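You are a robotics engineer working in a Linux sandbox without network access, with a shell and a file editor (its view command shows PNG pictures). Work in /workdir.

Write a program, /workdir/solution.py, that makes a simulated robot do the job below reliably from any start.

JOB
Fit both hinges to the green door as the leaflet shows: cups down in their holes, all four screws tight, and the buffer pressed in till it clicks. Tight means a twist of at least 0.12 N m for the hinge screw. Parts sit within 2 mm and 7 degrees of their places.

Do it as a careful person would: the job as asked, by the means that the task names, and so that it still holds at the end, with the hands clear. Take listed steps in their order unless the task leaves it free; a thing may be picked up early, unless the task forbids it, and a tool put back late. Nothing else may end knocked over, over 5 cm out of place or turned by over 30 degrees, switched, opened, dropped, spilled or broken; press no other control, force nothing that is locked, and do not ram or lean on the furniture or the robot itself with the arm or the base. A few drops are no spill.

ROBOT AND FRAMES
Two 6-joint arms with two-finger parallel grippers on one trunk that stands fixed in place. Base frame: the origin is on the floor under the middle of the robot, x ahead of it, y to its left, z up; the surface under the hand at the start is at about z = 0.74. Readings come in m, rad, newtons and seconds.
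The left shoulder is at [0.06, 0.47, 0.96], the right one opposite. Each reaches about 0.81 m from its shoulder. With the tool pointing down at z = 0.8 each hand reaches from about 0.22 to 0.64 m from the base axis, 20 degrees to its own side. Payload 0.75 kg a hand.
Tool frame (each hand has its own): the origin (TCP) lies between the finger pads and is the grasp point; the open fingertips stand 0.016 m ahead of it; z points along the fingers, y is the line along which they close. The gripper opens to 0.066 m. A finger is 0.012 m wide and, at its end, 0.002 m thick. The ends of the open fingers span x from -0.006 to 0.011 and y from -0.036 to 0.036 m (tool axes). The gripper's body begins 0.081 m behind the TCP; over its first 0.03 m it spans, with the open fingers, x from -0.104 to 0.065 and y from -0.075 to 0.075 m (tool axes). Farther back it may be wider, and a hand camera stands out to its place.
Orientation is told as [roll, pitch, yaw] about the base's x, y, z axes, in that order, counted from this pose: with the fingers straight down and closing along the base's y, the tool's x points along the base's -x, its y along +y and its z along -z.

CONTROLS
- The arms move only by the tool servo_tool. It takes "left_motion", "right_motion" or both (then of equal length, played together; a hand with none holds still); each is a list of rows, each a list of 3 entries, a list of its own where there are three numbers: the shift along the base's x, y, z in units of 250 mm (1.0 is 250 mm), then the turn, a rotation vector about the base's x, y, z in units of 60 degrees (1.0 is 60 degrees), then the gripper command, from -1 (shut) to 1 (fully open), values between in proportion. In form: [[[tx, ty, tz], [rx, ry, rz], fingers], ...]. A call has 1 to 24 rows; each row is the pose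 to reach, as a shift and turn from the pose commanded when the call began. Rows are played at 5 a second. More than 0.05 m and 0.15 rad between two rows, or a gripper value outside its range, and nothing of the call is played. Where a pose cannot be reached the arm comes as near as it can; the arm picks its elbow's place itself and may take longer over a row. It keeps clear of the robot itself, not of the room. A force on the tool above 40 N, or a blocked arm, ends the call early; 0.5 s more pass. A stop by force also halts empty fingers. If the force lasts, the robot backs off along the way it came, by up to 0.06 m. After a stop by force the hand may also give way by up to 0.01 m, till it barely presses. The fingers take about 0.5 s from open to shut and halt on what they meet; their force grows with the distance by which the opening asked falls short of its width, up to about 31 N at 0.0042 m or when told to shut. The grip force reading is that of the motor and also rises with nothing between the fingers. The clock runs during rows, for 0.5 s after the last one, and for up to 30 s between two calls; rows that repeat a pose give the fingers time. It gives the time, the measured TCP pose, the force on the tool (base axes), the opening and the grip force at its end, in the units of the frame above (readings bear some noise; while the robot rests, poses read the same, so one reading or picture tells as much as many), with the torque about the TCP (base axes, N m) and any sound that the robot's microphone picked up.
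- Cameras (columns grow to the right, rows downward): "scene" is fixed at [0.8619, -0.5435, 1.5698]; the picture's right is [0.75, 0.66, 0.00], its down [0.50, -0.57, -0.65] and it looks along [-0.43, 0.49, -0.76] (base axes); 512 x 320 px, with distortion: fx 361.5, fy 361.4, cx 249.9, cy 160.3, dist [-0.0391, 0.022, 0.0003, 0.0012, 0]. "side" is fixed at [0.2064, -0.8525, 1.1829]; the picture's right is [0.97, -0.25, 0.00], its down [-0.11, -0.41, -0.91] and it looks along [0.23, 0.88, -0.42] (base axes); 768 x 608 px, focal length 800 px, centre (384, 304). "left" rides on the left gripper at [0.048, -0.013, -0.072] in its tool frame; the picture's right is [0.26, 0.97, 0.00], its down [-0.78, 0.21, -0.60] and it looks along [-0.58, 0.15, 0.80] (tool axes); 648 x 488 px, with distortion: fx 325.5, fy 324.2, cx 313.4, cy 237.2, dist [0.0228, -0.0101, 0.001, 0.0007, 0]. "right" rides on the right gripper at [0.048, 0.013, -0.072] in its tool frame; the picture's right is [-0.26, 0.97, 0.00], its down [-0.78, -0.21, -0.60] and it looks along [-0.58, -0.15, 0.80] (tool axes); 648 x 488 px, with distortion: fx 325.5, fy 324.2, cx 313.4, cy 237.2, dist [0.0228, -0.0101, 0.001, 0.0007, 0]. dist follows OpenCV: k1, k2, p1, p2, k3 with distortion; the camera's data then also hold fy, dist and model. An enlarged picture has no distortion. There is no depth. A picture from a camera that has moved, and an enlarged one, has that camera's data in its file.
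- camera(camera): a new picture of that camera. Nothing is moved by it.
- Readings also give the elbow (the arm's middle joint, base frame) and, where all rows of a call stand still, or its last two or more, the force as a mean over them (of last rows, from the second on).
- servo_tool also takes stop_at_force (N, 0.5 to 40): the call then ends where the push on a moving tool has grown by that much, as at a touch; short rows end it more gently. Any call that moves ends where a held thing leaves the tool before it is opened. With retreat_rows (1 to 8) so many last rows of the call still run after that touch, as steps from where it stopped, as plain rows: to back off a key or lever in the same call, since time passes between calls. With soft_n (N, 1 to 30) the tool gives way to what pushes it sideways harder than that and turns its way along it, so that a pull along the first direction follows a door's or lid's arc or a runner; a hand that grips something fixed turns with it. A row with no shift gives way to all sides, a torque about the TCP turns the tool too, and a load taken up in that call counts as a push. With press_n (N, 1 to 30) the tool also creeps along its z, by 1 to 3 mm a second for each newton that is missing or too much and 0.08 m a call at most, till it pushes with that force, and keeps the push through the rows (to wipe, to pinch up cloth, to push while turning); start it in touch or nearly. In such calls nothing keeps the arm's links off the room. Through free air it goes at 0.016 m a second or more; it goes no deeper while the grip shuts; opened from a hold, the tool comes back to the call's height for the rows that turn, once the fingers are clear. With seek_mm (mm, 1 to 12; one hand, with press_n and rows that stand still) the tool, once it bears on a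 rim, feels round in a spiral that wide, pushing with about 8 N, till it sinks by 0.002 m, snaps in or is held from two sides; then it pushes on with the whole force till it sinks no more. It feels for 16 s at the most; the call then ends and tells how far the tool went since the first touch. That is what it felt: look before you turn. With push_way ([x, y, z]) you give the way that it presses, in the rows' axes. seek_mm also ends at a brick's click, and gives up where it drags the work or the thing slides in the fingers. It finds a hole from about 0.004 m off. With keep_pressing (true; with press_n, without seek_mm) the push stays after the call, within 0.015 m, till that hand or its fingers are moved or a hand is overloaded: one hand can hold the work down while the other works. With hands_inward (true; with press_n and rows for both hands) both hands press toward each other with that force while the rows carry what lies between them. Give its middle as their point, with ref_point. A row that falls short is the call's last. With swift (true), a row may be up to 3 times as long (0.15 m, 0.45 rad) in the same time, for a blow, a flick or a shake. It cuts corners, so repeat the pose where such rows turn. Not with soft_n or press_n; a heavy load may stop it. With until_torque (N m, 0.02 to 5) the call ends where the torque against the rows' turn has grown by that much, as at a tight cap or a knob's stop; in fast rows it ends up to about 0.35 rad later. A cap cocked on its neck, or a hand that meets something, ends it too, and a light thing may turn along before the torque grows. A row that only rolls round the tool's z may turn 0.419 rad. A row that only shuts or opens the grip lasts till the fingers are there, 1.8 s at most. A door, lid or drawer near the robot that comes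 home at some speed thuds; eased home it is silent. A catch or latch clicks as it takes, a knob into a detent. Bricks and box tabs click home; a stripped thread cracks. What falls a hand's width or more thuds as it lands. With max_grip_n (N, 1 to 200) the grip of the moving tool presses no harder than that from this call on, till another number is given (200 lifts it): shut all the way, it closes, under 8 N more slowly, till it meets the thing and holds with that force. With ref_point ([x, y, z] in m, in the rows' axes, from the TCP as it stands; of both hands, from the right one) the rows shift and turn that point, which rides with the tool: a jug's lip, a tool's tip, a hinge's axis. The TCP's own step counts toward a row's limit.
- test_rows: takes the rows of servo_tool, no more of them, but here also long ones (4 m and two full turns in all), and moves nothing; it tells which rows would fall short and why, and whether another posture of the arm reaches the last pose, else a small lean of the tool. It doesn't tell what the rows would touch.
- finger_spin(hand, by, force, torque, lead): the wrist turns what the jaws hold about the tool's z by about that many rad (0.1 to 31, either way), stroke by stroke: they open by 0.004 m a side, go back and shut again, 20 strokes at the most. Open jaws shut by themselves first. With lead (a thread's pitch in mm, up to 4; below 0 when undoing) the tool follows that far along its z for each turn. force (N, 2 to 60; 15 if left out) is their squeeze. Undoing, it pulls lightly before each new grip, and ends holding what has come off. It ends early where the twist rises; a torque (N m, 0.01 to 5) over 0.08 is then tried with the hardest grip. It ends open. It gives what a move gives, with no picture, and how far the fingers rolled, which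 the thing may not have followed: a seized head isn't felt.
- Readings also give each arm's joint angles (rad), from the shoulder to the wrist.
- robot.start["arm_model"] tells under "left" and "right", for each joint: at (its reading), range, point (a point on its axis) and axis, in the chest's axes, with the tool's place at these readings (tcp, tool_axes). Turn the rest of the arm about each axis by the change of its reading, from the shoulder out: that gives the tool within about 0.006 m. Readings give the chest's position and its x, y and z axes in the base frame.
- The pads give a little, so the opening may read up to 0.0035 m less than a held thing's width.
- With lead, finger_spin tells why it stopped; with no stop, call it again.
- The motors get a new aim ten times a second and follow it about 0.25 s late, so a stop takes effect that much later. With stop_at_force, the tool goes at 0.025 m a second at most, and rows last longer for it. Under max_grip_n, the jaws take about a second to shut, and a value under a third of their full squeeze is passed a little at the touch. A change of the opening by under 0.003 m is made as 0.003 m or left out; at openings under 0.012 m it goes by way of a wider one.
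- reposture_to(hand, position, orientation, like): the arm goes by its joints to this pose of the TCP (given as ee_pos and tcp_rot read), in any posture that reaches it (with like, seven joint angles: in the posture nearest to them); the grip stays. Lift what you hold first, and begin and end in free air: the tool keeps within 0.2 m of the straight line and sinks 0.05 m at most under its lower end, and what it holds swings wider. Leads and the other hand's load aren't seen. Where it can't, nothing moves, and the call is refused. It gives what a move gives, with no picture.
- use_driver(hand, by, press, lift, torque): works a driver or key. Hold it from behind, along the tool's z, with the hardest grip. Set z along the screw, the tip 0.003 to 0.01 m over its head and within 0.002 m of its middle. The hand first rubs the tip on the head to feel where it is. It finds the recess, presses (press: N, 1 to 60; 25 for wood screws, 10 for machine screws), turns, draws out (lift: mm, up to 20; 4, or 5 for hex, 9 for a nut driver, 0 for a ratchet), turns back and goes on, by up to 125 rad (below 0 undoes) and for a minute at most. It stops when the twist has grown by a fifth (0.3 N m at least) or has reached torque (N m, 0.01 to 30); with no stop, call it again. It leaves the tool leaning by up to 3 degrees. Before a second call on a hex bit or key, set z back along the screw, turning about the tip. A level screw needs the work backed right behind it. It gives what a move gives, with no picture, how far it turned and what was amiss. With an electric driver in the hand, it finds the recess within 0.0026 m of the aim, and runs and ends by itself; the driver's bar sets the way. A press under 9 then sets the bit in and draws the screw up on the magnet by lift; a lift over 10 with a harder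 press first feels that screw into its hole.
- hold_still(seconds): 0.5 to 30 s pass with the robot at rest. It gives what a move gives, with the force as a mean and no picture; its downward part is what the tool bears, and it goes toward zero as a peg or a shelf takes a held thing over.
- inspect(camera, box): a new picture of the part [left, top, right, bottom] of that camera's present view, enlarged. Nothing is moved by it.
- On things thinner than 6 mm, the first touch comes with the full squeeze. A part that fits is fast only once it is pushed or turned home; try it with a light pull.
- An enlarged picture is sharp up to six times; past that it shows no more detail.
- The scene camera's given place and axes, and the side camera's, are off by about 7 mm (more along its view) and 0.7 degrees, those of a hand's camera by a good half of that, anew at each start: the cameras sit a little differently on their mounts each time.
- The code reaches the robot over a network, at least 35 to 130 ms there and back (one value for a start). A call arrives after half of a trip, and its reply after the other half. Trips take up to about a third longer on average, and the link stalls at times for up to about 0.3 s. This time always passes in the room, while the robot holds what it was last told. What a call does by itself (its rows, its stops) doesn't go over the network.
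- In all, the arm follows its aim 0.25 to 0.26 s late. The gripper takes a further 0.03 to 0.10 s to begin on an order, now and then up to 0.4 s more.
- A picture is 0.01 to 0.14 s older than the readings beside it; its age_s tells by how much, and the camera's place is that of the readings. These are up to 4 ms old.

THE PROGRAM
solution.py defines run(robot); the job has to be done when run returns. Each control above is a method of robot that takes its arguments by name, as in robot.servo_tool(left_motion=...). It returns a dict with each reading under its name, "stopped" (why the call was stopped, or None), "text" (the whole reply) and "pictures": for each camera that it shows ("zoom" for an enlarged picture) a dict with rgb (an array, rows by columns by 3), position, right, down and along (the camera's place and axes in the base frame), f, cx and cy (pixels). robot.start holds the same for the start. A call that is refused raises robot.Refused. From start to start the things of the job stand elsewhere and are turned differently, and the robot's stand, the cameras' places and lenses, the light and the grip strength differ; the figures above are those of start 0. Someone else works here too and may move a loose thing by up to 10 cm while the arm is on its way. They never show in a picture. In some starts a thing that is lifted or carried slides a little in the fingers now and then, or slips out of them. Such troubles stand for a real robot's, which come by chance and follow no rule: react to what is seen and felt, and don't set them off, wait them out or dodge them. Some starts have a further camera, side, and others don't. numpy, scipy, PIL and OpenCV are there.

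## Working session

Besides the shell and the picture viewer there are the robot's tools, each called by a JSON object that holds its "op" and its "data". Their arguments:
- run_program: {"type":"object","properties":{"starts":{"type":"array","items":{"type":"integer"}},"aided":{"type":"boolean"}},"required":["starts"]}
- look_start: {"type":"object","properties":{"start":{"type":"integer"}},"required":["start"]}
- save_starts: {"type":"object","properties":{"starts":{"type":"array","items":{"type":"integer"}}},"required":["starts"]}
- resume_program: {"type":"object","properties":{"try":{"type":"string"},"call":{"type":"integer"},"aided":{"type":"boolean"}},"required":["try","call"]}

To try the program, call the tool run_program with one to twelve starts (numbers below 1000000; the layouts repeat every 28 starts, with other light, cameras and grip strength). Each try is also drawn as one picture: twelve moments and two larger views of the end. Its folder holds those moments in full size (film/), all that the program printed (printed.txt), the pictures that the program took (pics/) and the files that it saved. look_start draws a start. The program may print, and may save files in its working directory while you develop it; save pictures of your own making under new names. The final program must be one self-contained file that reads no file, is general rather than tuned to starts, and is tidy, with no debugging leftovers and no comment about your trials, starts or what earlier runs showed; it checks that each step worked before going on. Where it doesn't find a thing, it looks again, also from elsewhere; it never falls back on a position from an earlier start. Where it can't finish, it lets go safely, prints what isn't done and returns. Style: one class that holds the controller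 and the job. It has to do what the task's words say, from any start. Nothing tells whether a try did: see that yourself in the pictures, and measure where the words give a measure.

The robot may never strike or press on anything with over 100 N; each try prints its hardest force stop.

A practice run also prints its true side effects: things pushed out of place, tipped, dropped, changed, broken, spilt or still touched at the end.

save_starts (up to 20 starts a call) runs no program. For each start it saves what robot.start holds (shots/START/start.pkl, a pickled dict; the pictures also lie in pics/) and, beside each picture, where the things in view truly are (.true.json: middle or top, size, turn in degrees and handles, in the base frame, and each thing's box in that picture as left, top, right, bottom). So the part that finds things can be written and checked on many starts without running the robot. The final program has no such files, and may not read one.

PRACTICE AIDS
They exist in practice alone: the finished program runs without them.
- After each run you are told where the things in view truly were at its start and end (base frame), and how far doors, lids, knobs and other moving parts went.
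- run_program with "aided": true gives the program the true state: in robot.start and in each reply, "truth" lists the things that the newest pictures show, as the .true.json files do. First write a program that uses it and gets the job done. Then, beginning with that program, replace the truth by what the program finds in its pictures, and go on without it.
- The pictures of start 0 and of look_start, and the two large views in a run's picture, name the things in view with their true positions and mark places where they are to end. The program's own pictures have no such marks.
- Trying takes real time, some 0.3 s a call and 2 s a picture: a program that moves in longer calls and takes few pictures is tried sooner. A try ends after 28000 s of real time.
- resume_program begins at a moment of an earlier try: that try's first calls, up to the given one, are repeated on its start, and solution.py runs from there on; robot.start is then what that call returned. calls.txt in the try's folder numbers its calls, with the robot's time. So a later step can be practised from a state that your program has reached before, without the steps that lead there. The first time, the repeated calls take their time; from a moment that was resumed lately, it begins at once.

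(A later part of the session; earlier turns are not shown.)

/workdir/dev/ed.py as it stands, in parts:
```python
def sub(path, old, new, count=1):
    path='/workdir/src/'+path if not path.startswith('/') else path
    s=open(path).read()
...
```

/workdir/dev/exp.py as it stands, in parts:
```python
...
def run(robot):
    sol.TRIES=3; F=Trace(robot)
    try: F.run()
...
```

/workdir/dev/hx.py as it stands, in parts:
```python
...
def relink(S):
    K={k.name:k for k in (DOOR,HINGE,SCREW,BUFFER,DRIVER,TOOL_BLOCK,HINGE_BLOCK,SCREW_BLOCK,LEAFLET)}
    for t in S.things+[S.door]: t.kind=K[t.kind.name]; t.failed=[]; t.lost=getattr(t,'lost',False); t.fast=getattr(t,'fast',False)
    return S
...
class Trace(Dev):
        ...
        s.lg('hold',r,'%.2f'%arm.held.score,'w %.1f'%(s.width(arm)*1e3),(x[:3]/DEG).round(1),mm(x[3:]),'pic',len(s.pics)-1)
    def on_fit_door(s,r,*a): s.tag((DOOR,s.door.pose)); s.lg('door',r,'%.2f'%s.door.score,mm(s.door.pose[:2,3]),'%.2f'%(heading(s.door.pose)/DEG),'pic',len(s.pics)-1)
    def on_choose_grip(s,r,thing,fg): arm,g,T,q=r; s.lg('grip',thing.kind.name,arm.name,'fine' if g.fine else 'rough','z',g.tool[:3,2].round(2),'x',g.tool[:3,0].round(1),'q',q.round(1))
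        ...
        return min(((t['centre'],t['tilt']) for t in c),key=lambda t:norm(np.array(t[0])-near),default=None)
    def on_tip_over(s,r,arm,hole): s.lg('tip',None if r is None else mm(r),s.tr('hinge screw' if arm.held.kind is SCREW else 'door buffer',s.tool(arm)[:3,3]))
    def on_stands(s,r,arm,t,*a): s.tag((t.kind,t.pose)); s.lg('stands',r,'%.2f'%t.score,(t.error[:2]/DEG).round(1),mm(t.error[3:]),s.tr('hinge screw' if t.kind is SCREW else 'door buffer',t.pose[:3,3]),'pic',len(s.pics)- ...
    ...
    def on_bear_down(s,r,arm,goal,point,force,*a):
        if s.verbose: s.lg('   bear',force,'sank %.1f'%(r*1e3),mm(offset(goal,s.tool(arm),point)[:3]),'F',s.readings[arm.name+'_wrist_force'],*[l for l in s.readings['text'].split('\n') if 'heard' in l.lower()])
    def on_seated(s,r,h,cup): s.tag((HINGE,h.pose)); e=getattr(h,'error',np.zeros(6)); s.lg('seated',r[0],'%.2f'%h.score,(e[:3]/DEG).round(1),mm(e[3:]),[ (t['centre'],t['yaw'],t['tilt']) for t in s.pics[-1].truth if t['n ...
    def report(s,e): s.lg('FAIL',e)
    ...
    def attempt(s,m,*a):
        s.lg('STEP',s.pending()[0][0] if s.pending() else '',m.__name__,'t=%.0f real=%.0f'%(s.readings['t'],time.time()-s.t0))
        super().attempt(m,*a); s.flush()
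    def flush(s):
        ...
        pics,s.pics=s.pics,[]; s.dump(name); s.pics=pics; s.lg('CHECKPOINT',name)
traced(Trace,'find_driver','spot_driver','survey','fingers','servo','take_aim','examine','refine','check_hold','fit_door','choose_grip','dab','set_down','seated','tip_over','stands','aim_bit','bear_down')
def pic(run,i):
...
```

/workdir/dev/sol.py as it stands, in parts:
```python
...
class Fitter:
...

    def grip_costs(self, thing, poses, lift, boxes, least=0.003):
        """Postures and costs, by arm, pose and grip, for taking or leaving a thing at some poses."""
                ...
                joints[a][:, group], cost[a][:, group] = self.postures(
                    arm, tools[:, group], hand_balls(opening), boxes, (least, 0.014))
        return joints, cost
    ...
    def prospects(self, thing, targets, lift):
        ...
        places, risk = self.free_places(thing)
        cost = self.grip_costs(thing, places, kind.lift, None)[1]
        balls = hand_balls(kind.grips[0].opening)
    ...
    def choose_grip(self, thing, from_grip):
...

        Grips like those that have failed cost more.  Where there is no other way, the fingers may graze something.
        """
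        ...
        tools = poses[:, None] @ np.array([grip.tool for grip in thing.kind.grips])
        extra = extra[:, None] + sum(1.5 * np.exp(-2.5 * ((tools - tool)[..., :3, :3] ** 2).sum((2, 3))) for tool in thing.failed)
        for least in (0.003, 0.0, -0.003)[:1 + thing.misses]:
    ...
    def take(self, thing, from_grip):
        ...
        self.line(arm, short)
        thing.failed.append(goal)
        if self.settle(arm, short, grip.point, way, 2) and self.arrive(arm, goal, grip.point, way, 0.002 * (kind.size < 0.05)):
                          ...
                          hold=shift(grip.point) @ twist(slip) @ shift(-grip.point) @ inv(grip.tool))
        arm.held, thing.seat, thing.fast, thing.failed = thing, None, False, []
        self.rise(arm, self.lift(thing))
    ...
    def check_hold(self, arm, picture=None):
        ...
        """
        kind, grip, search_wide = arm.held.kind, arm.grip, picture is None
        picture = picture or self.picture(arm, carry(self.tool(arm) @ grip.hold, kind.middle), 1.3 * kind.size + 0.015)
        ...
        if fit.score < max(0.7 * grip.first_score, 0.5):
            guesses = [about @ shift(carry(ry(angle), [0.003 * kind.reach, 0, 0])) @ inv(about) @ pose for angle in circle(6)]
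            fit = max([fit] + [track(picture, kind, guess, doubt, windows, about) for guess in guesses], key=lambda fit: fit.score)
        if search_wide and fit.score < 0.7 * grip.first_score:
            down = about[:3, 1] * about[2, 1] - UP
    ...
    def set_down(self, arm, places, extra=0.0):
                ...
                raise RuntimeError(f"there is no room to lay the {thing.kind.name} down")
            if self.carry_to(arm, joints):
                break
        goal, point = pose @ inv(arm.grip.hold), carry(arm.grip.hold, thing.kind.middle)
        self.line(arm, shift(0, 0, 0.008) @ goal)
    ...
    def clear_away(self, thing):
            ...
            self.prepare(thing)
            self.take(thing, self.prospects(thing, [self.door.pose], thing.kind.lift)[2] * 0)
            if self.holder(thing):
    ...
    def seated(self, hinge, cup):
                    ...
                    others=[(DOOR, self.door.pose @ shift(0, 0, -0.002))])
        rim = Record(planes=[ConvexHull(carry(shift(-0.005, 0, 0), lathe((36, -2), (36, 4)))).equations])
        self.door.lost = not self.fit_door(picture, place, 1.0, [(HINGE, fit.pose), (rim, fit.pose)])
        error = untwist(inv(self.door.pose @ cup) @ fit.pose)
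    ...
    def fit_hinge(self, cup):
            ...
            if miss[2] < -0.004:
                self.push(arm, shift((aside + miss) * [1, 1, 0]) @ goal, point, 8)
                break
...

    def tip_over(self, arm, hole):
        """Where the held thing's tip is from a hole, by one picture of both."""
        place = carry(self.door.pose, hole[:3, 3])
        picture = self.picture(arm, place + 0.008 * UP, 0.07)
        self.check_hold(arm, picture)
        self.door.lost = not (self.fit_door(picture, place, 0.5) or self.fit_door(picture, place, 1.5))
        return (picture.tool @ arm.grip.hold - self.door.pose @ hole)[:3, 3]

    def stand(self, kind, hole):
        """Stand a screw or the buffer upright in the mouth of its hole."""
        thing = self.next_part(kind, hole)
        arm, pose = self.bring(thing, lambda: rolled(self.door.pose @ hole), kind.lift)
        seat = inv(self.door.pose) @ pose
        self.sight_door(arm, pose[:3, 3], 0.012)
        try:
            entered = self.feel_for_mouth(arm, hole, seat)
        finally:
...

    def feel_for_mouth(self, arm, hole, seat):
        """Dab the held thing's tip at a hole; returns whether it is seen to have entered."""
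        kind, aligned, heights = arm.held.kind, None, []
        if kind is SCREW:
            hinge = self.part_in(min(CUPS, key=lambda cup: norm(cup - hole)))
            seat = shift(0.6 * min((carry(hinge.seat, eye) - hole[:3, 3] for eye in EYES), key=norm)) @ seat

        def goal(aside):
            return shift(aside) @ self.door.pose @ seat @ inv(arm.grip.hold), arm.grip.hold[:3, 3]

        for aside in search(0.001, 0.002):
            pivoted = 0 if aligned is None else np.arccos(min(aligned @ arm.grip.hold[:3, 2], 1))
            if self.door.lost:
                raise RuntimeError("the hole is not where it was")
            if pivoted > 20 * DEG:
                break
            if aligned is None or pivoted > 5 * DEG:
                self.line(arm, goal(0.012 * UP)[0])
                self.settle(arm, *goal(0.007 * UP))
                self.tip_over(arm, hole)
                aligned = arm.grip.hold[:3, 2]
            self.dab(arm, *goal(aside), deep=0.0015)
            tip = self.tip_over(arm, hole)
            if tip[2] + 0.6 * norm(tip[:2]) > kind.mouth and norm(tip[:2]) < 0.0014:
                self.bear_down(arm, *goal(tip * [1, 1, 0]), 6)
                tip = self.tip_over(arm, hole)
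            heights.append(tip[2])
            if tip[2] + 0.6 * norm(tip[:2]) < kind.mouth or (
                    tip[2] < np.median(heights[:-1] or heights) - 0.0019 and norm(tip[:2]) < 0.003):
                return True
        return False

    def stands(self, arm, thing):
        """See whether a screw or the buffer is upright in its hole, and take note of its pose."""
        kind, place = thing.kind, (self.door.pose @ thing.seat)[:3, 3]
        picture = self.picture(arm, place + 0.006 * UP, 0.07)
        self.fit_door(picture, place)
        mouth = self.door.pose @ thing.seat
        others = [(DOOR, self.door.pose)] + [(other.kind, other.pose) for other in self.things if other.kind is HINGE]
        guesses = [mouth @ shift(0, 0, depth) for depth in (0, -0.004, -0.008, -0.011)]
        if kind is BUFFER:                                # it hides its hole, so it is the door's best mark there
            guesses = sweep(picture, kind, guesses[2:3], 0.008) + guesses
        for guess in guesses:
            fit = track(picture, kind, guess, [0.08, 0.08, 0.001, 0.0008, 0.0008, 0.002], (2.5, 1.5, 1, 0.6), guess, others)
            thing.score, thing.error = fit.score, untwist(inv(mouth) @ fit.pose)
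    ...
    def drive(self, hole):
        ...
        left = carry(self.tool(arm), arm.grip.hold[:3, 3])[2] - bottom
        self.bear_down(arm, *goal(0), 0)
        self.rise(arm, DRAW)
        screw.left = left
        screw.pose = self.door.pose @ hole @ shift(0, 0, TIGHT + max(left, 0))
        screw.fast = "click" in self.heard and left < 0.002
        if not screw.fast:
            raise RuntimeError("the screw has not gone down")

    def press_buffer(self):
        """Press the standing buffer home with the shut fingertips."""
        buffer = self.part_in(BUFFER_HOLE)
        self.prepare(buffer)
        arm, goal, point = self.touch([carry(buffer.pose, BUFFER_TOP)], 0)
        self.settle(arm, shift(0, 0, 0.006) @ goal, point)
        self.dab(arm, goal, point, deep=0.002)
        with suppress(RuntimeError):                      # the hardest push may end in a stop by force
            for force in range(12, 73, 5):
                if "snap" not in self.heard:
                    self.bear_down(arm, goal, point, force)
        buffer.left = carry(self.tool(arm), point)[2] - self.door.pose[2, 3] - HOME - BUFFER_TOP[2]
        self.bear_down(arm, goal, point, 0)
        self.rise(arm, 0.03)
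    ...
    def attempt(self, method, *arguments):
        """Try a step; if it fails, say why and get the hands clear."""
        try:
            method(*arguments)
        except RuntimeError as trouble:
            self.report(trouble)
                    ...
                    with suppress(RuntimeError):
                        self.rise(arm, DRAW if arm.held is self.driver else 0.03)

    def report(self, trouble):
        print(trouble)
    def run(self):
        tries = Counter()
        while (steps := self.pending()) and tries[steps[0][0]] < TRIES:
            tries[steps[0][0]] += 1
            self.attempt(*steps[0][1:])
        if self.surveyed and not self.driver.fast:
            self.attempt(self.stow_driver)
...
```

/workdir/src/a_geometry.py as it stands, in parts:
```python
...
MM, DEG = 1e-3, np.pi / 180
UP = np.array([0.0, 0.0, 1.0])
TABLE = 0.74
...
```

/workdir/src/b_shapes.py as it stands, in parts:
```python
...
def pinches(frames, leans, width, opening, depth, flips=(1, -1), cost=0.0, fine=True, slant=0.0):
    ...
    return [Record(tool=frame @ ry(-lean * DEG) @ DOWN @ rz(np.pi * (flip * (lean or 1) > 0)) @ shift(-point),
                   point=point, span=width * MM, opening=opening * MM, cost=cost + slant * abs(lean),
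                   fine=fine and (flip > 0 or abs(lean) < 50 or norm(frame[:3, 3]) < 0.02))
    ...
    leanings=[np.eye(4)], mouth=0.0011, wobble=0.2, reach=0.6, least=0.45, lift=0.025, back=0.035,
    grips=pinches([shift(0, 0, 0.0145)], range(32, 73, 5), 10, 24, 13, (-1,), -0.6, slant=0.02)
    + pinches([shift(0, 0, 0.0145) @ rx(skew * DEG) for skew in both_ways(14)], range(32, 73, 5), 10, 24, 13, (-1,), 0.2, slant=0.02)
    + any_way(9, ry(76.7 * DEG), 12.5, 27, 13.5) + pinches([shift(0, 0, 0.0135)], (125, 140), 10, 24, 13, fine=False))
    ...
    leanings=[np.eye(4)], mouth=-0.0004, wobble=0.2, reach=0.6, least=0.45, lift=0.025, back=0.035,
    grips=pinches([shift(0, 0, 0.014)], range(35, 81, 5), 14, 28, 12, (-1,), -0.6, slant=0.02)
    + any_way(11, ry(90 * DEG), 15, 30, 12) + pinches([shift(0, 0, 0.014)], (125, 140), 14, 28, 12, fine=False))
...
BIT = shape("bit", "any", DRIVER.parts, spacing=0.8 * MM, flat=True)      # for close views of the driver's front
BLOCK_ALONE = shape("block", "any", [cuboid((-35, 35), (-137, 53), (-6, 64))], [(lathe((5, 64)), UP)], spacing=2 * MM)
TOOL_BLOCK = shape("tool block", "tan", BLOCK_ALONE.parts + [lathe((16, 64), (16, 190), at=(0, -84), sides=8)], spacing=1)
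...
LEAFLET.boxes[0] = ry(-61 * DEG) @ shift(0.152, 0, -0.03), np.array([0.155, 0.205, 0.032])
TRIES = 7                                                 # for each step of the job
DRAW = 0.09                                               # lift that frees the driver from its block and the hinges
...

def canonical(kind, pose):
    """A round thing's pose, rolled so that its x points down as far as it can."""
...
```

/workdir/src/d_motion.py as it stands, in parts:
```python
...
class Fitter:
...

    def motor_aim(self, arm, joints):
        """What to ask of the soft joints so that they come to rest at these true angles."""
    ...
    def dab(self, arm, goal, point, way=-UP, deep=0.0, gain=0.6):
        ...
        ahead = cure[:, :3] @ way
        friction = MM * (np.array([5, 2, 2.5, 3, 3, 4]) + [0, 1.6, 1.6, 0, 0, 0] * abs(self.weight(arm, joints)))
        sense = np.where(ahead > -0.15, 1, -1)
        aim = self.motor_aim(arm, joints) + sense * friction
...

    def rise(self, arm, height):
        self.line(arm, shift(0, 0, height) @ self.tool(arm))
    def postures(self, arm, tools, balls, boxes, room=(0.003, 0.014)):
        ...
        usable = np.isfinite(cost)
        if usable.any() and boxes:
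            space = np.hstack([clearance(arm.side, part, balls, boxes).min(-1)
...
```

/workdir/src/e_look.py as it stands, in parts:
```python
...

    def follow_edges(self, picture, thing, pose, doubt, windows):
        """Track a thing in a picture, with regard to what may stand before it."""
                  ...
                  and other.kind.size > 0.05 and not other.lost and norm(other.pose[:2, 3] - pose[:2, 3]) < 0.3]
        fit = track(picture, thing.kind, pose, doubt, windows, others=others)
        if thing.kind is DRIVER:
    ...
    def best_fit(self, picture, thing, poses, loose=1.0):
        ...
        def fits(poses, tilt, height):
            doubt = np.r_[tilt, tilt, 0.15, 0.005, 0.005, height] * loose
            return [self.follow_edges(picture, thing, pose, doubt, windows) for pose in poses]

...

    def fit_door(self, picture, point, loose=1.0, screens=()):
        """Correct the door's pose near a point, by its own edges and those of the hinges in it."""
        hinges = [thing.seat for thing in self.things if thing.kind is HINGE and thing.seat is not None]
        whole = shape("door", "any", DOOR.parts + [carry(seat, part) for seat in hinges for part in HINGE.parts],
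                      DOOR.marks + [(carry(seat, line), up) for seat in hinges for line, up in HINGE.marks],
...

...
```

View /workdir/tmp/a.png

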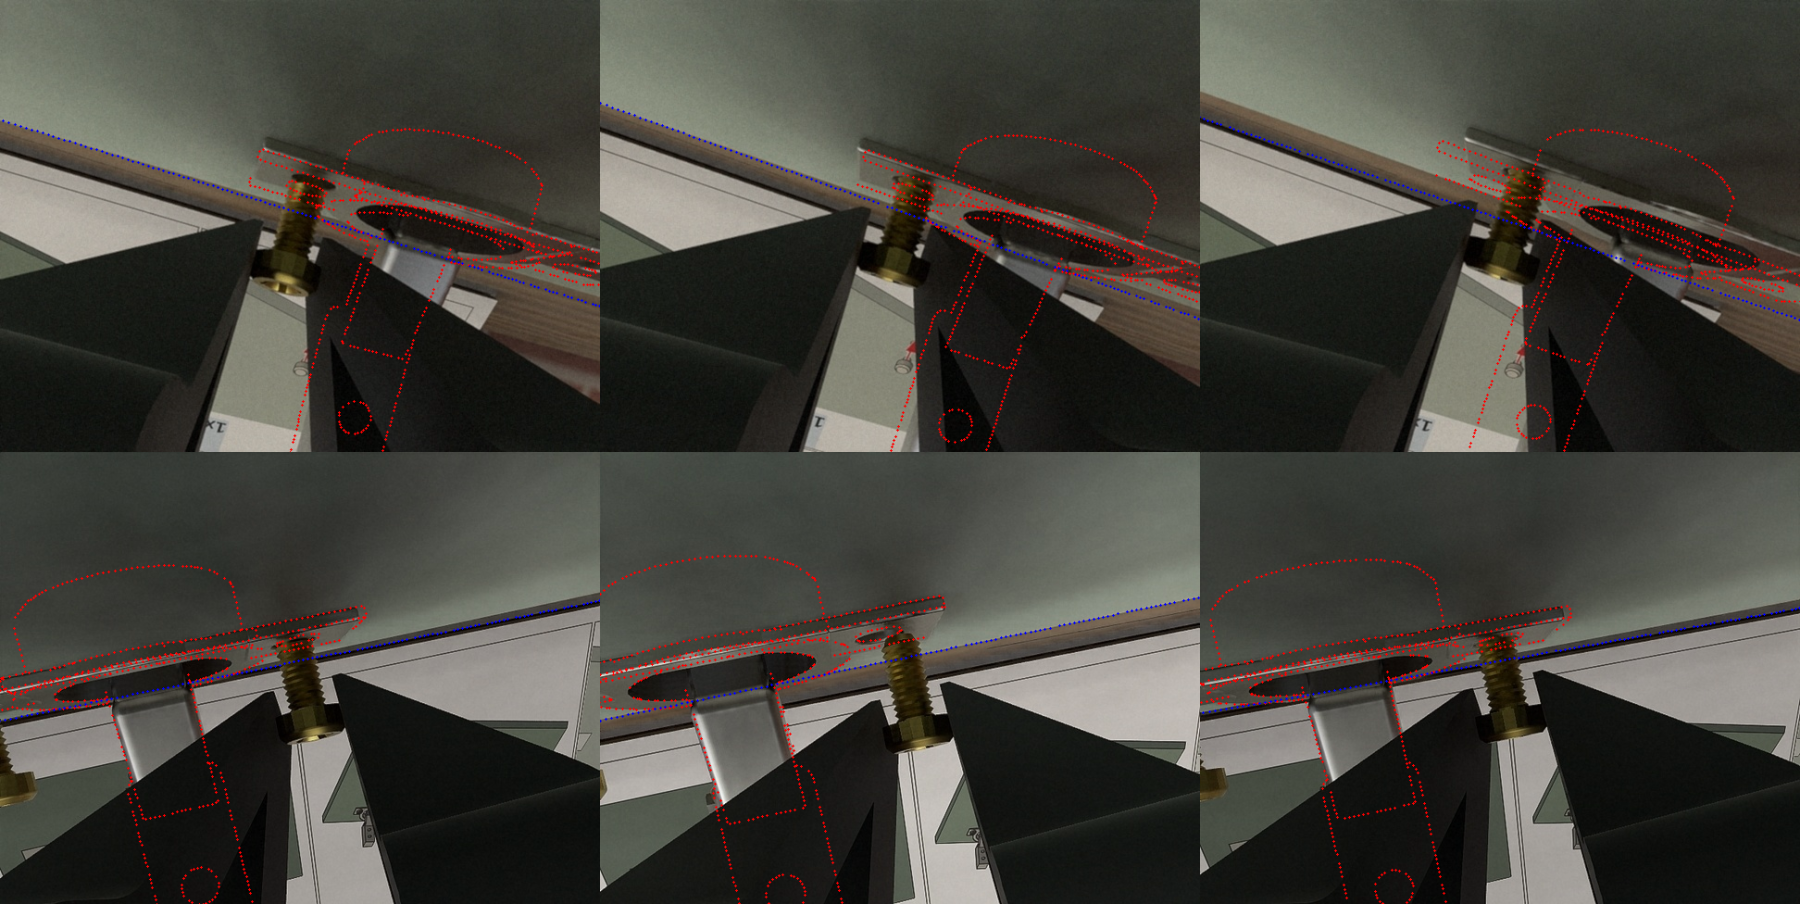

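```bash
cd /workdir; cat dev/ed.py; cat > tmp/p8.py <<'E'
import sys; sys.path.insert(0,'/workdir/dev')
from ed import *
B,C,D,E,F,G=['/workdir/src/'+n+'.py' for n in ('b_shapes','c_vision','d_motion','e_look','f_handle','g_job')]
# grips
sub(B,"cost=cost + slant * abs(lean),","cost=cost + slant * (lean - leans[0]) ** 2,")
sub(B,"""range(32, 73, 5), 10, 24, 13, (-1,), -0.6, slant=0.02)""","""range(32, 63, 5), 10, 24, 13, (-1,), slant=0.003)""")
sub(B,"""range(32, 73, 5), 10, 24, 13, (-1,), 0.2, slant=0.02)""","""range(32, 63, 5), 10, 24, 13, (-1,), 0.8, slant=0.003)""")
sub(B,"""range(35, 81, 5), 14, 28, 12, (-1,), -0.6, slant=0.02)""","""range(35, 71, 5), 14, 28, 12, (-1,), slant=0.002)""")
sub(B,"""BLOCK_ALONE =""","""FLANGE = shape("flange", "any", HINGE.parts, HINGE.marks, 0.8 * MM, flat=True)
EDGE = shape("edge", "green", DOOR.parts, spacing=MM, flat=True)
RIM = Record(planes=[ConvexHull(carry(shift(-0.005, 0, 0), lathe((36, -2), (36, 4)))).equations])
BLOCK_ALONE =""")
sub(B,'''def canonical(''','''def shaded(kind):
    """A kind as it is to be seen from the side, where the buffer is no brighter than its background."""
    return Record(**{**vars(kind), "look": "any"}) if kind is BUFFER else kind


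def canonical(''')
sub(B,"TRIES = 7                                                 # for each step of the job","TRIES, STEPS = 7, 90                                      # failures allowed in each step of the job; steps in all")
# motion
sub(D,'''        friction = MM * (np.array([5, 2, 2.5, 3, 3, 4]) + [0, 1.6, 1.6, 0, 0, 0] * abs(self.weight(arm, joints)))
''','''        friction = self.friction(arm, joints)
''')
sub(D,'''    def motor_aim(self''','''    def friction(self, arm, joints):
        """By how much each joint stays behind its aim."""
        return MM * (np.array([5, 2, 2.5, 3, 3, 4]) + [0, 1.6, 1.6, 0, 0, 0] * abs(self.weight(arm, joints)))

    def motor_aim(self''')
sub(D,'''    def rise(self''','''    def shove(self, arm, way):
        """Move the tool by a few mm without drawing back first."""
        joints = self.joints(arm)
        step = nearest(arm.side, shift(way) @ self.tool(arm), joints) - joints
        aim = self.motor_aim(arm, joints + step)
        self.play(arm, [aim] + [aim + np.clip(step / 0.002, -1, 1) * self.friction(arm, joints)] * 3)

    def rise(self''')
# looking
sub(E,'''    def follow_edges(self, picture, thing, pose, doubt, windows):''','''    def follow_edges(self, picture, thing, kind, pose, doubt, windows):''')
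sub(E,"fit = track(picture, thing.kind, pose, doubt, windows, others=others)","fit = track(picture, kind, pose, doubt, windows, others=others)")
sub(E,"self.follow_edges(picture, thing, pose, doubt, windows)","self.follow_edges(picture, thing, kind if loose > 1 else shaded(kind), pose, doubt, windows)")
redef(E,'fit_door','''    def fit_door(self, picture, point, loose=1.0, screens=()):
        """Correct the door's pose near a point, by its own edges and those of the hinges in it."""
        hinges = [thing for thing in self.things if thing.kind is HINGE and thing.seat is not None]
        others = [*screens] + [(arm.held.kind, self.tool(arm) @ arm.grip.hold) for arm in self.arms if arm.held]
        others += [(thing.kind, thing.pose) for thing in self.things if thing.kind in (SCREW, BUFFER) and thing.seat is not None]
        start = shift(0, 0, TABLE + BOARD - self.door.pose[2, 3]) @ self.door.pose
        for hinge in hinges:
            if norm(hinge.pose[:3, 3] - point) < 0.04:
                return self.fit_flange(picture, hinge, start, loose, others)
        whole = shape("door", "any", DOOR.parts + [carry(hinge.seat, part) for hinge in hinges for part in HINGE.parts],
                      DOOR.marks + [(carry(hinge.seat, line), up) for hinge in hinges for line, up in HINGE.marks],
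                      MM, flat=True)
        fit = track(picture, whole, start, np.r_[1e-4, 1e-4, 0.012 * loose, 0.004 * loose, 0.004 * loose, 0.0008],
                    np.array([5, 3.5, 2, 1.2, 0.7]) * [loose, loose, loose ** 0.5, 1, 1], shift(point), others)
        self.door.score = fit.score if fit.count > 50 else 0
        if self.door.score > 0.4:
            self.move_door(shift(fit.pose[:3, 3]) @ rz(heading(fit.pose)))
        return self.door.score > 0.4

    def fit_flange(self, picture, hinge, door, loose, others):
        """Correct the door's pose by a close view of a hinge, which may have turned in its hole."""
        def best(poses, windows, margin=0.0):
            fits = [track(picture, FLANGE, pose, [0.003, 0.003, 0.04, 0.002, 0.002, 0.0007], windows, pose,
                          others + [(DOOR, door @ shift(0, 0, -0.002))]) for pose in poses]
            return max(fits, key=lambda fit: fit.score + margin * (fit is fits[0]))

        guess = door @ hinge.seat
        fit = best([guess] + [guess @ shift(carry(rz(angle), [far, 0, 0])) for far in np.arange(0.003, 0.0031 + 0.004 * loose, 0.004)
                              for angle in circle(round(2000 * far))], (2.5, 1.5, 1, 0.7), 0.04)
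        for step in (3, 1.5):
            fit = best(rolled(fit.pose, np.multiply(step, both_ways(0, 1, 2, 3, 4)[1:3 + 3 * int(step)])), (1.5, 1, 0.7), 0.04)
        self.door.score = fit.score if fit.count > 50 else 0
        if self.door.score < 0.45:
            return False
        cup, door = shift(hinge.seat[:3, 3]), shift((fit.pose - guess)[:3, 3]) @ door
        edge = track(picture, EDGE, door, [1e-4, 1e-4, 0.015, 0.001, 0.001, 1e-4], (2, 1.2, 0.7), fit.pose,
                     others + [(HINGE, fit.pose), (RIM, fit.pose)])
        self.move_door(shift(fit.pose[:3, 3]) @ rz(heading(edge.pose if edge.score > 0.6 else door)) @ inv(cup))
        hinge.seat = cup @ rz(heading(inv(self.door.pose) @ fit.pose))
        hinge.pose = self.door.pose @ hinge.seat
        return True
''')
# handling
sub(F,'''    def grip_costs(self, thing, poses, lift, boxes, least=0.003):''','''    def grip_costs(self, thing, poses, lift, boxes, least=0.003, part=slice(None)):''')
sub(F,"arm, tools[:, group], hand_balls(opening), boxes, (least, 0.014))","arm, tools[:, group], hand_balls(opening)[part], boxes, (least, 0.014))")
sub(F,"cost = self.grip_costs(thing, places, kind.lift, None)[1]","""tall = [(pose, half) for pose, half in boxes if pose[2, 3] > TABLE + BOARD + 0.02]
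        cost = self.grip_costs(thing, places, kind.lift, tall, part=slice(-11, None, 2))[1]""")
sub(D,"if usable.any() and boxes:","if usable.any():")
sub(F,"sum(1.5 * np.exp(-2.5 * ((tools - tool)[..., :3, :3] ** 2).sum((2, 3))) for tool in thing.failed)",
      "sum(1.5 * np.exp(-((tools - tool)[..., :3, :] ** 2 @ [2.5, 2.5, 2.5, 400]).sum(2)) for tool in thing.tried)")
sub(F,"Grips like those that have failed cost more.","Grips like those that have been tried cost more.")
sub(F,"thing.failed.append(goal)","thing.tried.append(goal)")
sub(F,"arm.held, thing.seat, thing.fast, thing.failed = thing, None, False, []","arm.held, thing.seat, thing.fast = thing, None, False")
sub(F,'''            if self.carry_to(arm, joints):
                return arm, pose''','''            if self.carry_to(arm, joints):
                thing.tried = []
                return arm, pose''')
sub(B,"failed=[]","tried=[]")
sub(F,"kind, grip, search_wide = arm.held.kind, arm.grip, picture is None","kind, grip, search_wide = shaded(arm.held.kind), arm.grip, picture is None")
sub(F,'''for angle in circle(6)]
            fit = max([fit]''','''for angle in circle(6)]
            guesses += [about @ ry(pivot * DEG) @ inv(about) @ pose for pivot in both_ways(12, 24, 36) if kind.round]
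            fit = max([fit]''')
# job
sub(G,"self.take(thing, self.prospects(thing, [self.door.pose], thing.kind.lift)[2] * 0)","self.take(thing, np.array([[grip.cost for grip in thing.kind.grips]] * 2))")
sub(G,'''        rim = Record(planes=[ConvexHull(carry(shift(-0.005, 0, 0), lathe((36, -2), (36, 4)))).equations])
''','')
sub(G,"(rim, fit.pose)","(RIM, fit.pose)")
redef(G,'tip_over','''    def tip_over(self, arm, hole):
        """Where the held thing's tip is from a hole, by one picture of both; None if the tip is not seen."""
        place = carry(self.door.pose, hole[:3, 3])
        picture = self.picture(arm, place + 0.008 * UP, 0.07)
        seen = self.check_hold(arm, picture)
        self.door.lost = not (self.fit_door(picture, place, 0.5) or self.fit_door(picture, place, 2.0))
        return (picture.tool @ arm.grip.hold - self.door.pose @ hole)[:3, 3] if seen else None

    def eye_over(self, hole):
        """Where the hinge's eye is from the pilot hole under it; zero for a hole without one."""
        eyes = [carry(thing.pose, eye) - carry(self.door.pose, hole[:3, 3])
                for thing in self.things if thing.kind is HINGE and thing.seat is not None for eye in EYES]
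        return next((eye * LEVEL for eye in eyes if norm(eye) < 0.015), 0 * UP)
''')
redef(G,'feel_for_mouth','''    def feel_for_mouth(self, arm, hole, seat):
        """Dab the held thing's tip at a hole; returns whether it is seen to have entered.

        Where a hinge has turned, the tip goes into its eye and draws that over the hole.
        """
        kind, aligned, heights, unseen_tips = arm.held.kind, None, [], 0

        def goal(aside):
            return shift(aside) @ self.door.pose @ seat @ inv(arm.grip.hold), arm.grip.hold[:3, 3]

        for aside in search(0.001, 0.002):
            pivoted = 0 if aligned is None else np.arccos(min(aligned @ arm.grip.hold[:3, 2], 1))
            if self.door.lost:
                raise RuntimeError("the hole is not where it was")
            if pivoted > 20 * DEG or unseen_tips > 2:
                break
            if aligned is None or pivoted > 5 * DEG:
                self.line(arm, goal(0.012 * UP)[0])
                self.settle(arm, *goal(0.007 * UP))
                self.tip_over(arm, hole)
                aligned = arm.grip.hold[:3, 2]
            eye = self.eye_over(hole)
            aim = eye * max(0.6, 1 - 0.0008 / max(norm(eye), MM))
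            self.dab(arm, *goal(aim + aside), deep=0.0015)
            tip = self.tip_over(arm, hole)
            if tip is not None and tip[2] + 0.6 * norm((tip - aim)[:2]) > kind.mouth and norm((tip - aim)[:2]) < 0.0014:
                self.bear_down(arm, *goal(tip * LEVEL), 6)
                tip = self.tip_over(arm, hole)
            for _ in range(3):
                eye = self.eye_over(hole)
                if tip is not None and tip[2] < 0.0009 and norm((tip - eye)[:2]) < 0.0015 and min(norm(eye), norm(tip[:2])) > 0.0012:
                    self.shove(arm, -tip * LEVEL)
                    tip = self.tip_over(arm, hole)
            if tip is None:
                unseen_tips += 1
            elif not self.door.lost and (tip[2] + 0.6 * norm(tip[:2]) < kind.mouth or (
                    heights and tip[2] < np.median(heights) - 0.0019 and norm(tip[:2]) < 0.0022)):
                return True
            else:
                heights.append(tip[2])
        return False
''')
sub(G,"fit = track(picture, kind, guess, [0.08,","fit = track(picture, shaded(kind), guess, [0.08,")
sub(G,"guesses = sweep(picture, kind, guesses[2:3], 0.008)","guesses = sweep(picture, shaded(kind), guesses[2:3], 0.008)")
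sub(G,'''        self.bear_down(arm, *goal(0), 0)
        self.rise(arm, DRAW)
        screw.left = left
        screw.pose = self.door.pose @ hole @ shift(0, 0, TIGHT + max(left, 0))
        screw.fast = "click" in self.heard and left < 0.002
        if not screw.fast:
            raise RuntimeError("the screw has not gone down")
''','''        screw.pose = self.door.pose @ hole @ shift(0, 0, TIGHT + max(left, 0))
        screw.fast = "click" in self.heard and left < 0.002
        screw.lost = not screw.fast
        self.bear_down(arm, *goal(0), 0)
        self.free_bit(arm)
        if not screw.fast:
            raise RuntimeError("the screw has not gone down")

    def free_bit(self, arm):
        """Draw the bit out of a screw's head; it is turned a little to and fro, lest the last twist hold it there."""
        here, point = self.tool(arm), arm.grip.hold[:3, 3]
        tip = carry(here, point)
        for tried, angle in enumerate((1.5, 3, 0, 4.5, -1.5, 6, -3)):
            self.push(arm, shift(tip) @ rz(angle * DEG) @ shift(-tip) @ here, point, -20 - 2 * tried)
            if carry(self.tool(arm), point)[2] > tip[2] + 0.007:
                return self.rise(arm, DRAW - 0.01)
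        raise RuntimeError("the bit sticks in the screw")
''')
sub(G,'''        """Try a step; if it fails, say why and get the hands clear."""
        try:
            method(*arguments)
''','''        """Try a step and return whether it worked; if not, say why and get the hands clear."""
        try:
            method(*arguments)
            return True
''')
sub(G,'''arm.held is self.driver else 0.03)
''','''arm.held is self.driver else 0.03)
            return False
''')
sub(G,'''        tries = Counter()
        while (steps := self.pending()) and tries[steps[0][0]] < TRIES:
            tries[steps[0][0]] += 1
            self.attempt(*steps[0][1:])
''','''        failures = Counter()
        for _ in range(STEPS):
            steps = self.pending()
            if not steps or failures[steps[0][0]] == TRIES:
                break
            failures[steps[0][0]] += not self.attempt(*steps[0][1:])
''')
sub('/workdir/src/a_geometry.py',"UP = np.array([0.0, 0.0, 1.0])","UP, LEVEL = np.array([0.0, 0.0, 1.0]), np.array([1.0, 1.0, 0.0])")
import re
for f in (D,E,F,G):
    s=open(f).read(); open(f,'w').write(s.replace("* [1, 1, 0]","* LEVEL"))
H='/workdir/dev/hx.py'
sub(H,"t.failed=[]","t.tried=[]")
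sub(H,"super().attempt(m,*a); s.flush()","r=super().attempt(m,*a); s.flush(); return r")
sub(H,"    def on_seated(","""    def on_push(s,r,arm,goal,point,force,*a,**k):
        if force<0: s.lg('   pull',force,mm(offset(goal,s.tool(arm),point)),'F',s.readings[arm.name+'_wrist_force'],s.readings[arm.name+'_ft_torque'])
    def on_shove(s,r,arm,way): s.lg('   shove',mm(way))
    def on_fit_flange(s,r,p,h,*a): s.tag((HINGE,h.pose)); s.turn=' hinge %.1f %s'%(heading(h.seat)/DEG,[t['yaw']+90 for t in p.truth if t['name']=='wall unit door' or t['name']=='concealed hinge' and norm(t['centre']-h.pose[:3,3])<.06])
    def on_seated(""")
sub(H,"'%.2f'%(heading(s.door.pose)/DEG),'pic'","'%.2f'%(heading(s.door.pose)/DEG)+s.__dict__.pop('turn',''),'pic'")
sub(H,"traced(Trace,'find_driver'","traced(Trace,'push','shove','fit_flange','find_driver'")
sub(H,"s.readings[arm.name+'_wrist_force'],*[l","s.readings[arm.name+'_wrist_force'],s.readings[arm.name+'_ft_torque'][2],*[l")
E
python tmp/p8.py && ./build.sh && sed -i 's/sol.TRIES=3/sol.TRIES=3; sol.STEPS=45/' dev/exp_whole.py && cp dev/exp_whole.py dev/exp.py && time python tmp/q8.py; cat dev/t3.py
```

```text
def sub(path, old, new, count=1):
    path='/workdir/src/'+path if not path.startswith('/') else path
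    s=open(path).read()
    assert s.count(old)>=1, (path, old)
    open(path,'w').write(s.replace(old,new,count))
def redef(path, name, new):
    "replace a method or function (by name) with new text"
    import re
    path='/workdir/src/'+path; L=open(path).read().split('\n')
    i=next(k for k,l in enumerate(L) if re.match(r'\s*def '+name+r'\(',l)); ind=len(L[i])-len(L[i].lstrip())
    j=i+1
    while j<len(L) and (not L[j].strip() or len(L[j])-len(L[j].lstrip())>ind): j+=1
    while not L[j-1].strip(): j-=1
    open(path,'w').write('\n'.join(L[:i]+(new.strip('\n').split('\n') if new.strip() else [])+L[j+(not new.strip()):]))
from hx import *
import sys
DOORS={4:(.505,0),25:(.555,-.1)}
DRV={8:(.76,-.33,-106),23:(.68,-.25,-90)}
def world(s):
    F=offline([[],[]]); F.joints=lambda arm:PARKED
    for t in truths(s):
        K,T=true_pose(t)
        if K is DOOR: F.door=Record(kind=K,pose=T)
        elif K and not any(o.kind is K and norm(o.pose[:3,3]-T[:3,3])<.01 for o in F.things): F.things.append(Record(kind=K,pose=T,misses=0))
    if F.door is None: F.door=Record(kind=DOOR,pose=shift(*DOORS[s],.758))
    if s in DRV: F.things.append(Record(kind=DRIVER,pose=shift(*DRV[s][:2],.746)@rz((DRV[s][2]+90)*DEG),misses=0))
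    d=[t for t in F.things if t.kind is DRIVER][0]
    F.things+=[Record(kind=TOOL_BLOCK,pose=d.pose),Record(kind=LEAFLET,pose=shift(F.door.pose[0,3]+.21,F.door.pose[1,3]+.04,TABLE))]
    return F
def best(F,t,targets,lift):
    pl,fp,fg=F.prospects(t,targets,lift)
    pose=canonical(t.kind,t.pose); j,c=F.grip_costs(t,rolled(pose,t.kind.spins if abs(pose[2,2])>.9 else [0]),F.lift(t),F.obstacles(t))
    return '%.1f'%(c+fg[:,None]).min()
if __name__=='__main__':
  for s in map(int,sys.argv[1:]):
    F=world(s); t0=time.time(); out=[mm(F.door.pose[:2,3]),'over %.0f'%(overreach(F.door.pose)*1e3)]
    if overreach(F.door.pose)>.016:
        ways=[np.array([x,y,0]) for x in np.arange(-0.055,0.001,0.005) for y in np.arange(-0.1,0.101,0.005)]
        F.door.pose=shift(min(ways,key=lambda w:8*max(overreach(shift(w)@F.door.pose),0)+norm(w)))@F.door.pose
    D=F.door.pose
    H=[t for t in F.things if t.kind is HINGE]
    out+=['H']+['/'.join(best(F,h,(D@c)[None],.035) for c in CUPS) for h in H]
    for h,c in zip(H,CUPS): h.pose=D@c
    eyes=[D@c@shift(e) for c in CUPS for e in EYES]
    out+=['S']+['/'.join(best(F,t,rolled(e),.025) for e in (eyes[0],eyes[2])) for t in F.things if t.kind is SCREW][:0]
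    out+=['B']+[best(F,t,rolled(D@BUFFER_HOLE),.025) for t in F.things if t.kind is BUFFER]
    out+=['D']+['/'.join(best(F,t,rolled(shift(0,0,.009)@e),DRAW) for e in eyes) for t in F.things if t.kind is DRIVER]
    print(s,*out,'%.0fs'%(time.time()-t0),flush=True)Traceback (most recent call last):
  File "/workdir/tmp/p8.py", line 41, in <module>
    redef(E,'fit_door','''    def fit_door(self, picture, point, loose=1.0, screens=()):
    ~~~~~^^^^^^^^^^^^^^^^^^^^^^^^^^^^^^^^^^^^^^^^^^^^^^^^^^^^^^^^^^^^^^^^^^^^^^^^^^^^^^^
            """Correct the door's pose near a point, by its own edges and those of the hinges in it."""
            ^^^^^^^^^^^^^^^^^^^^^^^^^^^^^^^^^^^^^^^^^^^^^^^^^^^^^^^^^^^^^^^^^^^^^^^^^^^^^^^^^^^^^^^^^^^
    ...<38 lines>...
            return True
            ^^^^^^^^^^^
    ''')
    ^^^^
  File "/workdir/dev/ed.py", line 9, in redef
    path='/workdir/src/'+path; L=open(path).read().split('\n')
                                 ~~~~^^^^^^
FileNotFoundError: [Errno 2] No such file or directory: '/workdir/src//workdir/src/e_look.py'
```

```bash
cd /workdir; sed -i "s#    path='/workdir/src/'+path; L=#    path=path if path.startswith('/') else '/workdir/src/'+path; L=#" dev/ed.py; python - <<'E'
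s=open('tmp/p8.py').read()
head=s[:s.index('# grips')]; rest=s[s.index("redef(E,'fit_door'"):]
open('tmp/p8b.py','w').write(head+rest)
E
python tmp/p8b.py && ./build.sh && sed -i 's/sol.TRIES=3/sol.TRIES=3; sol.STEPS=45/' dev/exp_whole.py && cp dev/exp_whole.py dev/exp.py && time python tmp/q8.py; sed -i 's/\[:0\]$/[:2]/' dev/t3.py; cd dev; (python t3.py 0 1 2 3 4 5 6 7 8 9 > ../tmp/t3a.txt &  python t3.py 10 12 13 15 17 19 20 21 22 25 > ../tmp/t3b.txt; wait); cat ../tmp/t3[ab].txt
```

```text
[418.3 112.5 757.2] [342.6 -55.5 766.1] [-0.94  0.35  0.  ]
direct [[0.42 0.43 0.43 0.37 0.45 1.18  inf  inf]
 [0.42 0.47 0.52 0.55 0.59 1.36  inf  inf]]
from_grip fine [[0.42 0.48 0.63 0.82 1.25 2.43 6.37 6.99]
 [0.42 0.52 0.72 1.   1.39 2.61 6.81 7.42]]
from_grip min rough [4.82 5.07]
[-90. 160.   8.] [ 0.73 -0.68  0.  ] 3.9212258790554655
[-90. 160.   8.] [ 0.94 -0.35  0.  ] 3.929195617520047
[-90. 160.   8.] [0.91 0.41 0.  ] 3.946639986560381
[-90. 160.   8.] [ 0.41 -0.91  0.  ] 3.9566676928406315
[-90. 110.   8.] [ 0.73 -0.68  0.  ] 3.963592164979282
[-90. 160.   8.] [0.68 0.73 0.  ] 3.9651123687286325
[-90. 110.   8.] [ 0.94 -0.35  0.  ] 3.967846412159056
[-40. 160.   8.] [0.91 0.41 0.  ] 3.969952656180607
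[-40. 160.   8.] [0.68 0.73 0.  ] 3.9725827739126767
[-90. 110.   8.] [0.91 0.41 0.  ] 3.975519518281545
[-90. 160.   8.] [ 0.03 -1.    0.  ] 3.978810143289235
[-90. 110.   8.] [ 0.41 -0.91  0.  ] 3.9815502653943518
here fine [[inf inf inf inf inf inf inf inf]
 [inf inf inf inf inf inf inf inf]]
here rough [0.54 0.39]
0 [555.   0.] over 14 H 6.5/6.6 6.7/2.5 S 1.7/7.8 3.1/7.8 B 2.1 D 1.1/1.1/6.2/6.1 18s
1 [ 455. -100.] over -7 H 5.2/1.8 1.0/1.9 S 2.5/2.5 1.5/1.5 B 5.2 D 0.9/0.9/1.0/1.0 34s
2 [505. 100.] over 30 H 6.4/0.7 6.4/1.7 S inf/inf inf/inf B 1.7 D 1.0/1.1/4.5/4.5 28s
3 [455. 100.] over -7 H 6.6/1.9 6.3/0.5 S 6.2/6.3 6.3/6.5 B 2.4 D 1.0/1.1/4.2/4.1 33s
4 [505.   0.] over -29 H 5.6/0.9 6.0/6.1 S 2.9/7.4 1.6/2.5 B 1.9 D 1.0/1.0/2.8/5.1 28s
5 [505.   0.] over -29 H 5.7/1.7 5.7/1.8 S 4.2/7.3 1.3/6.7 B 2.6 D 1.1/1.1/2.9/4.4 23s
6 [505. -50.] over -0 H 5.4/1.6 6.2/6.5 S 2.6/6.8 1.4/6.7 B 1.4 D 1.0/1.0/1.2/2.7 22s
7 [455. 100.] over -7 H 6.4/0.5 6.3/0.6 S 6.4/6.5 3.2/2.0 B 6.4 D 1.4/1.4/4.6/4.6 27s
8 [605. -50.] over 83 H 6.2/6.1 6.6/1.6 S inf/inf 2.0/7.9 B 7.6 D 1.2/1.2/8.0/8.0 16s
9 [505.   0.] over -29 H 5.5/0.8 5.5/0.9 S 1.7/6.9 3.1/6.8 B 6.2 D 1.0/1.0/2.8/4.4 25s
10 [455. 100.] over -7 H 6.5/0.6 6.4/0.6 S 6.4/6.5 3.0/6.2 B 3.2 D 1.0/1.0/4.3/4.2 29s
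12 [505.  50.] over -0 H 6.2/0.7 6.3/1.6 S 1.7/6.6 6.1/6.6 B 2.4 D 1.3/1.3/5.4/5.3 27s
13 [505.   0.] over -29 H 5.9/1.2 5.6/2.1 S 2.2/6.9 3.7/2.5 B 3.5 D 1.0/1.1/2.9/4.7 24s
15 [505.  50.] over -0 H 6.3/5.7 6.2/5.3 S 1.6/6.6 2.9/6.6 B 2.1 D 1.1/1.1/4.7/4.7 23s
17 [505.  50.] over -0 H 6.4/0.8 6.8/6.1 S 6.1/6.6 1.5/6.5 B 2.5 D 1.1/1.2/4.8/4.8 24s
19 [555.   0.] over 14 H 6.7/2.6 6.7/1.9 S 1.6/7.6 1.9/7.8 B 6.7 D 1.1/1.2/6.3/6.2 20s
20 [ 505. -100.] over 30 H 2.6/2.8 5.1/1.9 S inf/inf 2.3/3.5 B inf D 1.0/1.0/1.1/1.2 23s
21 [505.  50.] over -0 H 6.2/0.8 7.9/5.6 S 1.6/6.6 1.4/6.4 B 5.6 D 1.1/1.1/4.7/4.7 23s
22 [ 505. -100.] over 30 H 5.7/2.7 5.5/1.9 S 1.5/2.3 1.7/2.2 B 5.8 D 1.0/1.0/1.1/1.2 27s
25 [ 555. -100.] over 70 H 5.4/6.2 5.6/6.5 S 6.0/7.6 2.6/6.8 B 5.4 D 1.0/1.1/1.3/2.8 23sTraceback (most recent call last):
  File "/workdir/tmp/q8.py", line 19, in <module>
    c=F.grip_costs(b,places[o[:3]],BUFFER.lift,None)[1]; print(c[:,:,fine])
      ~~~~~~~~~~~~^^^^^^^^^^^^^^^^^^^^^^^^^^^^^^^^^^
  File "/workdir/dev/sol.py", line 1476, in grip_costs
    joints[a][:, group], cost[a][:, group] = self.postures(
                                             ~~~~~~~~~~~~~^
        arm, tools[:, group], hand_balls(opening)[part], boxes, (least, 0.014))
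        ^^^^^^^^^^^^^^^^^^^^^^^^^^^^^^^^^^^^^^^^^^^^^^^^^^^^^^^^^^^^^^^^^^^^^^^
  File "/workdir/dev/sol.py", line 1016, in postures
    space = np.hstack([clearance(arm.side, part, balls, boxes).min(-1)
                       ~~~~~~~~~^^^^^^^^^^^^^^^^^^^^^^^^^^^^^^
  File "/workdir/dev/sol.py", line 200, in clearance
    for pose, half in BODY + boxes:
                      ~~~~~^~~~~~~
TypeError: can only concatenate list (not "NoneType") to list

real	0m5.573s
user	0m5.419s
sys	0m0.345s
```

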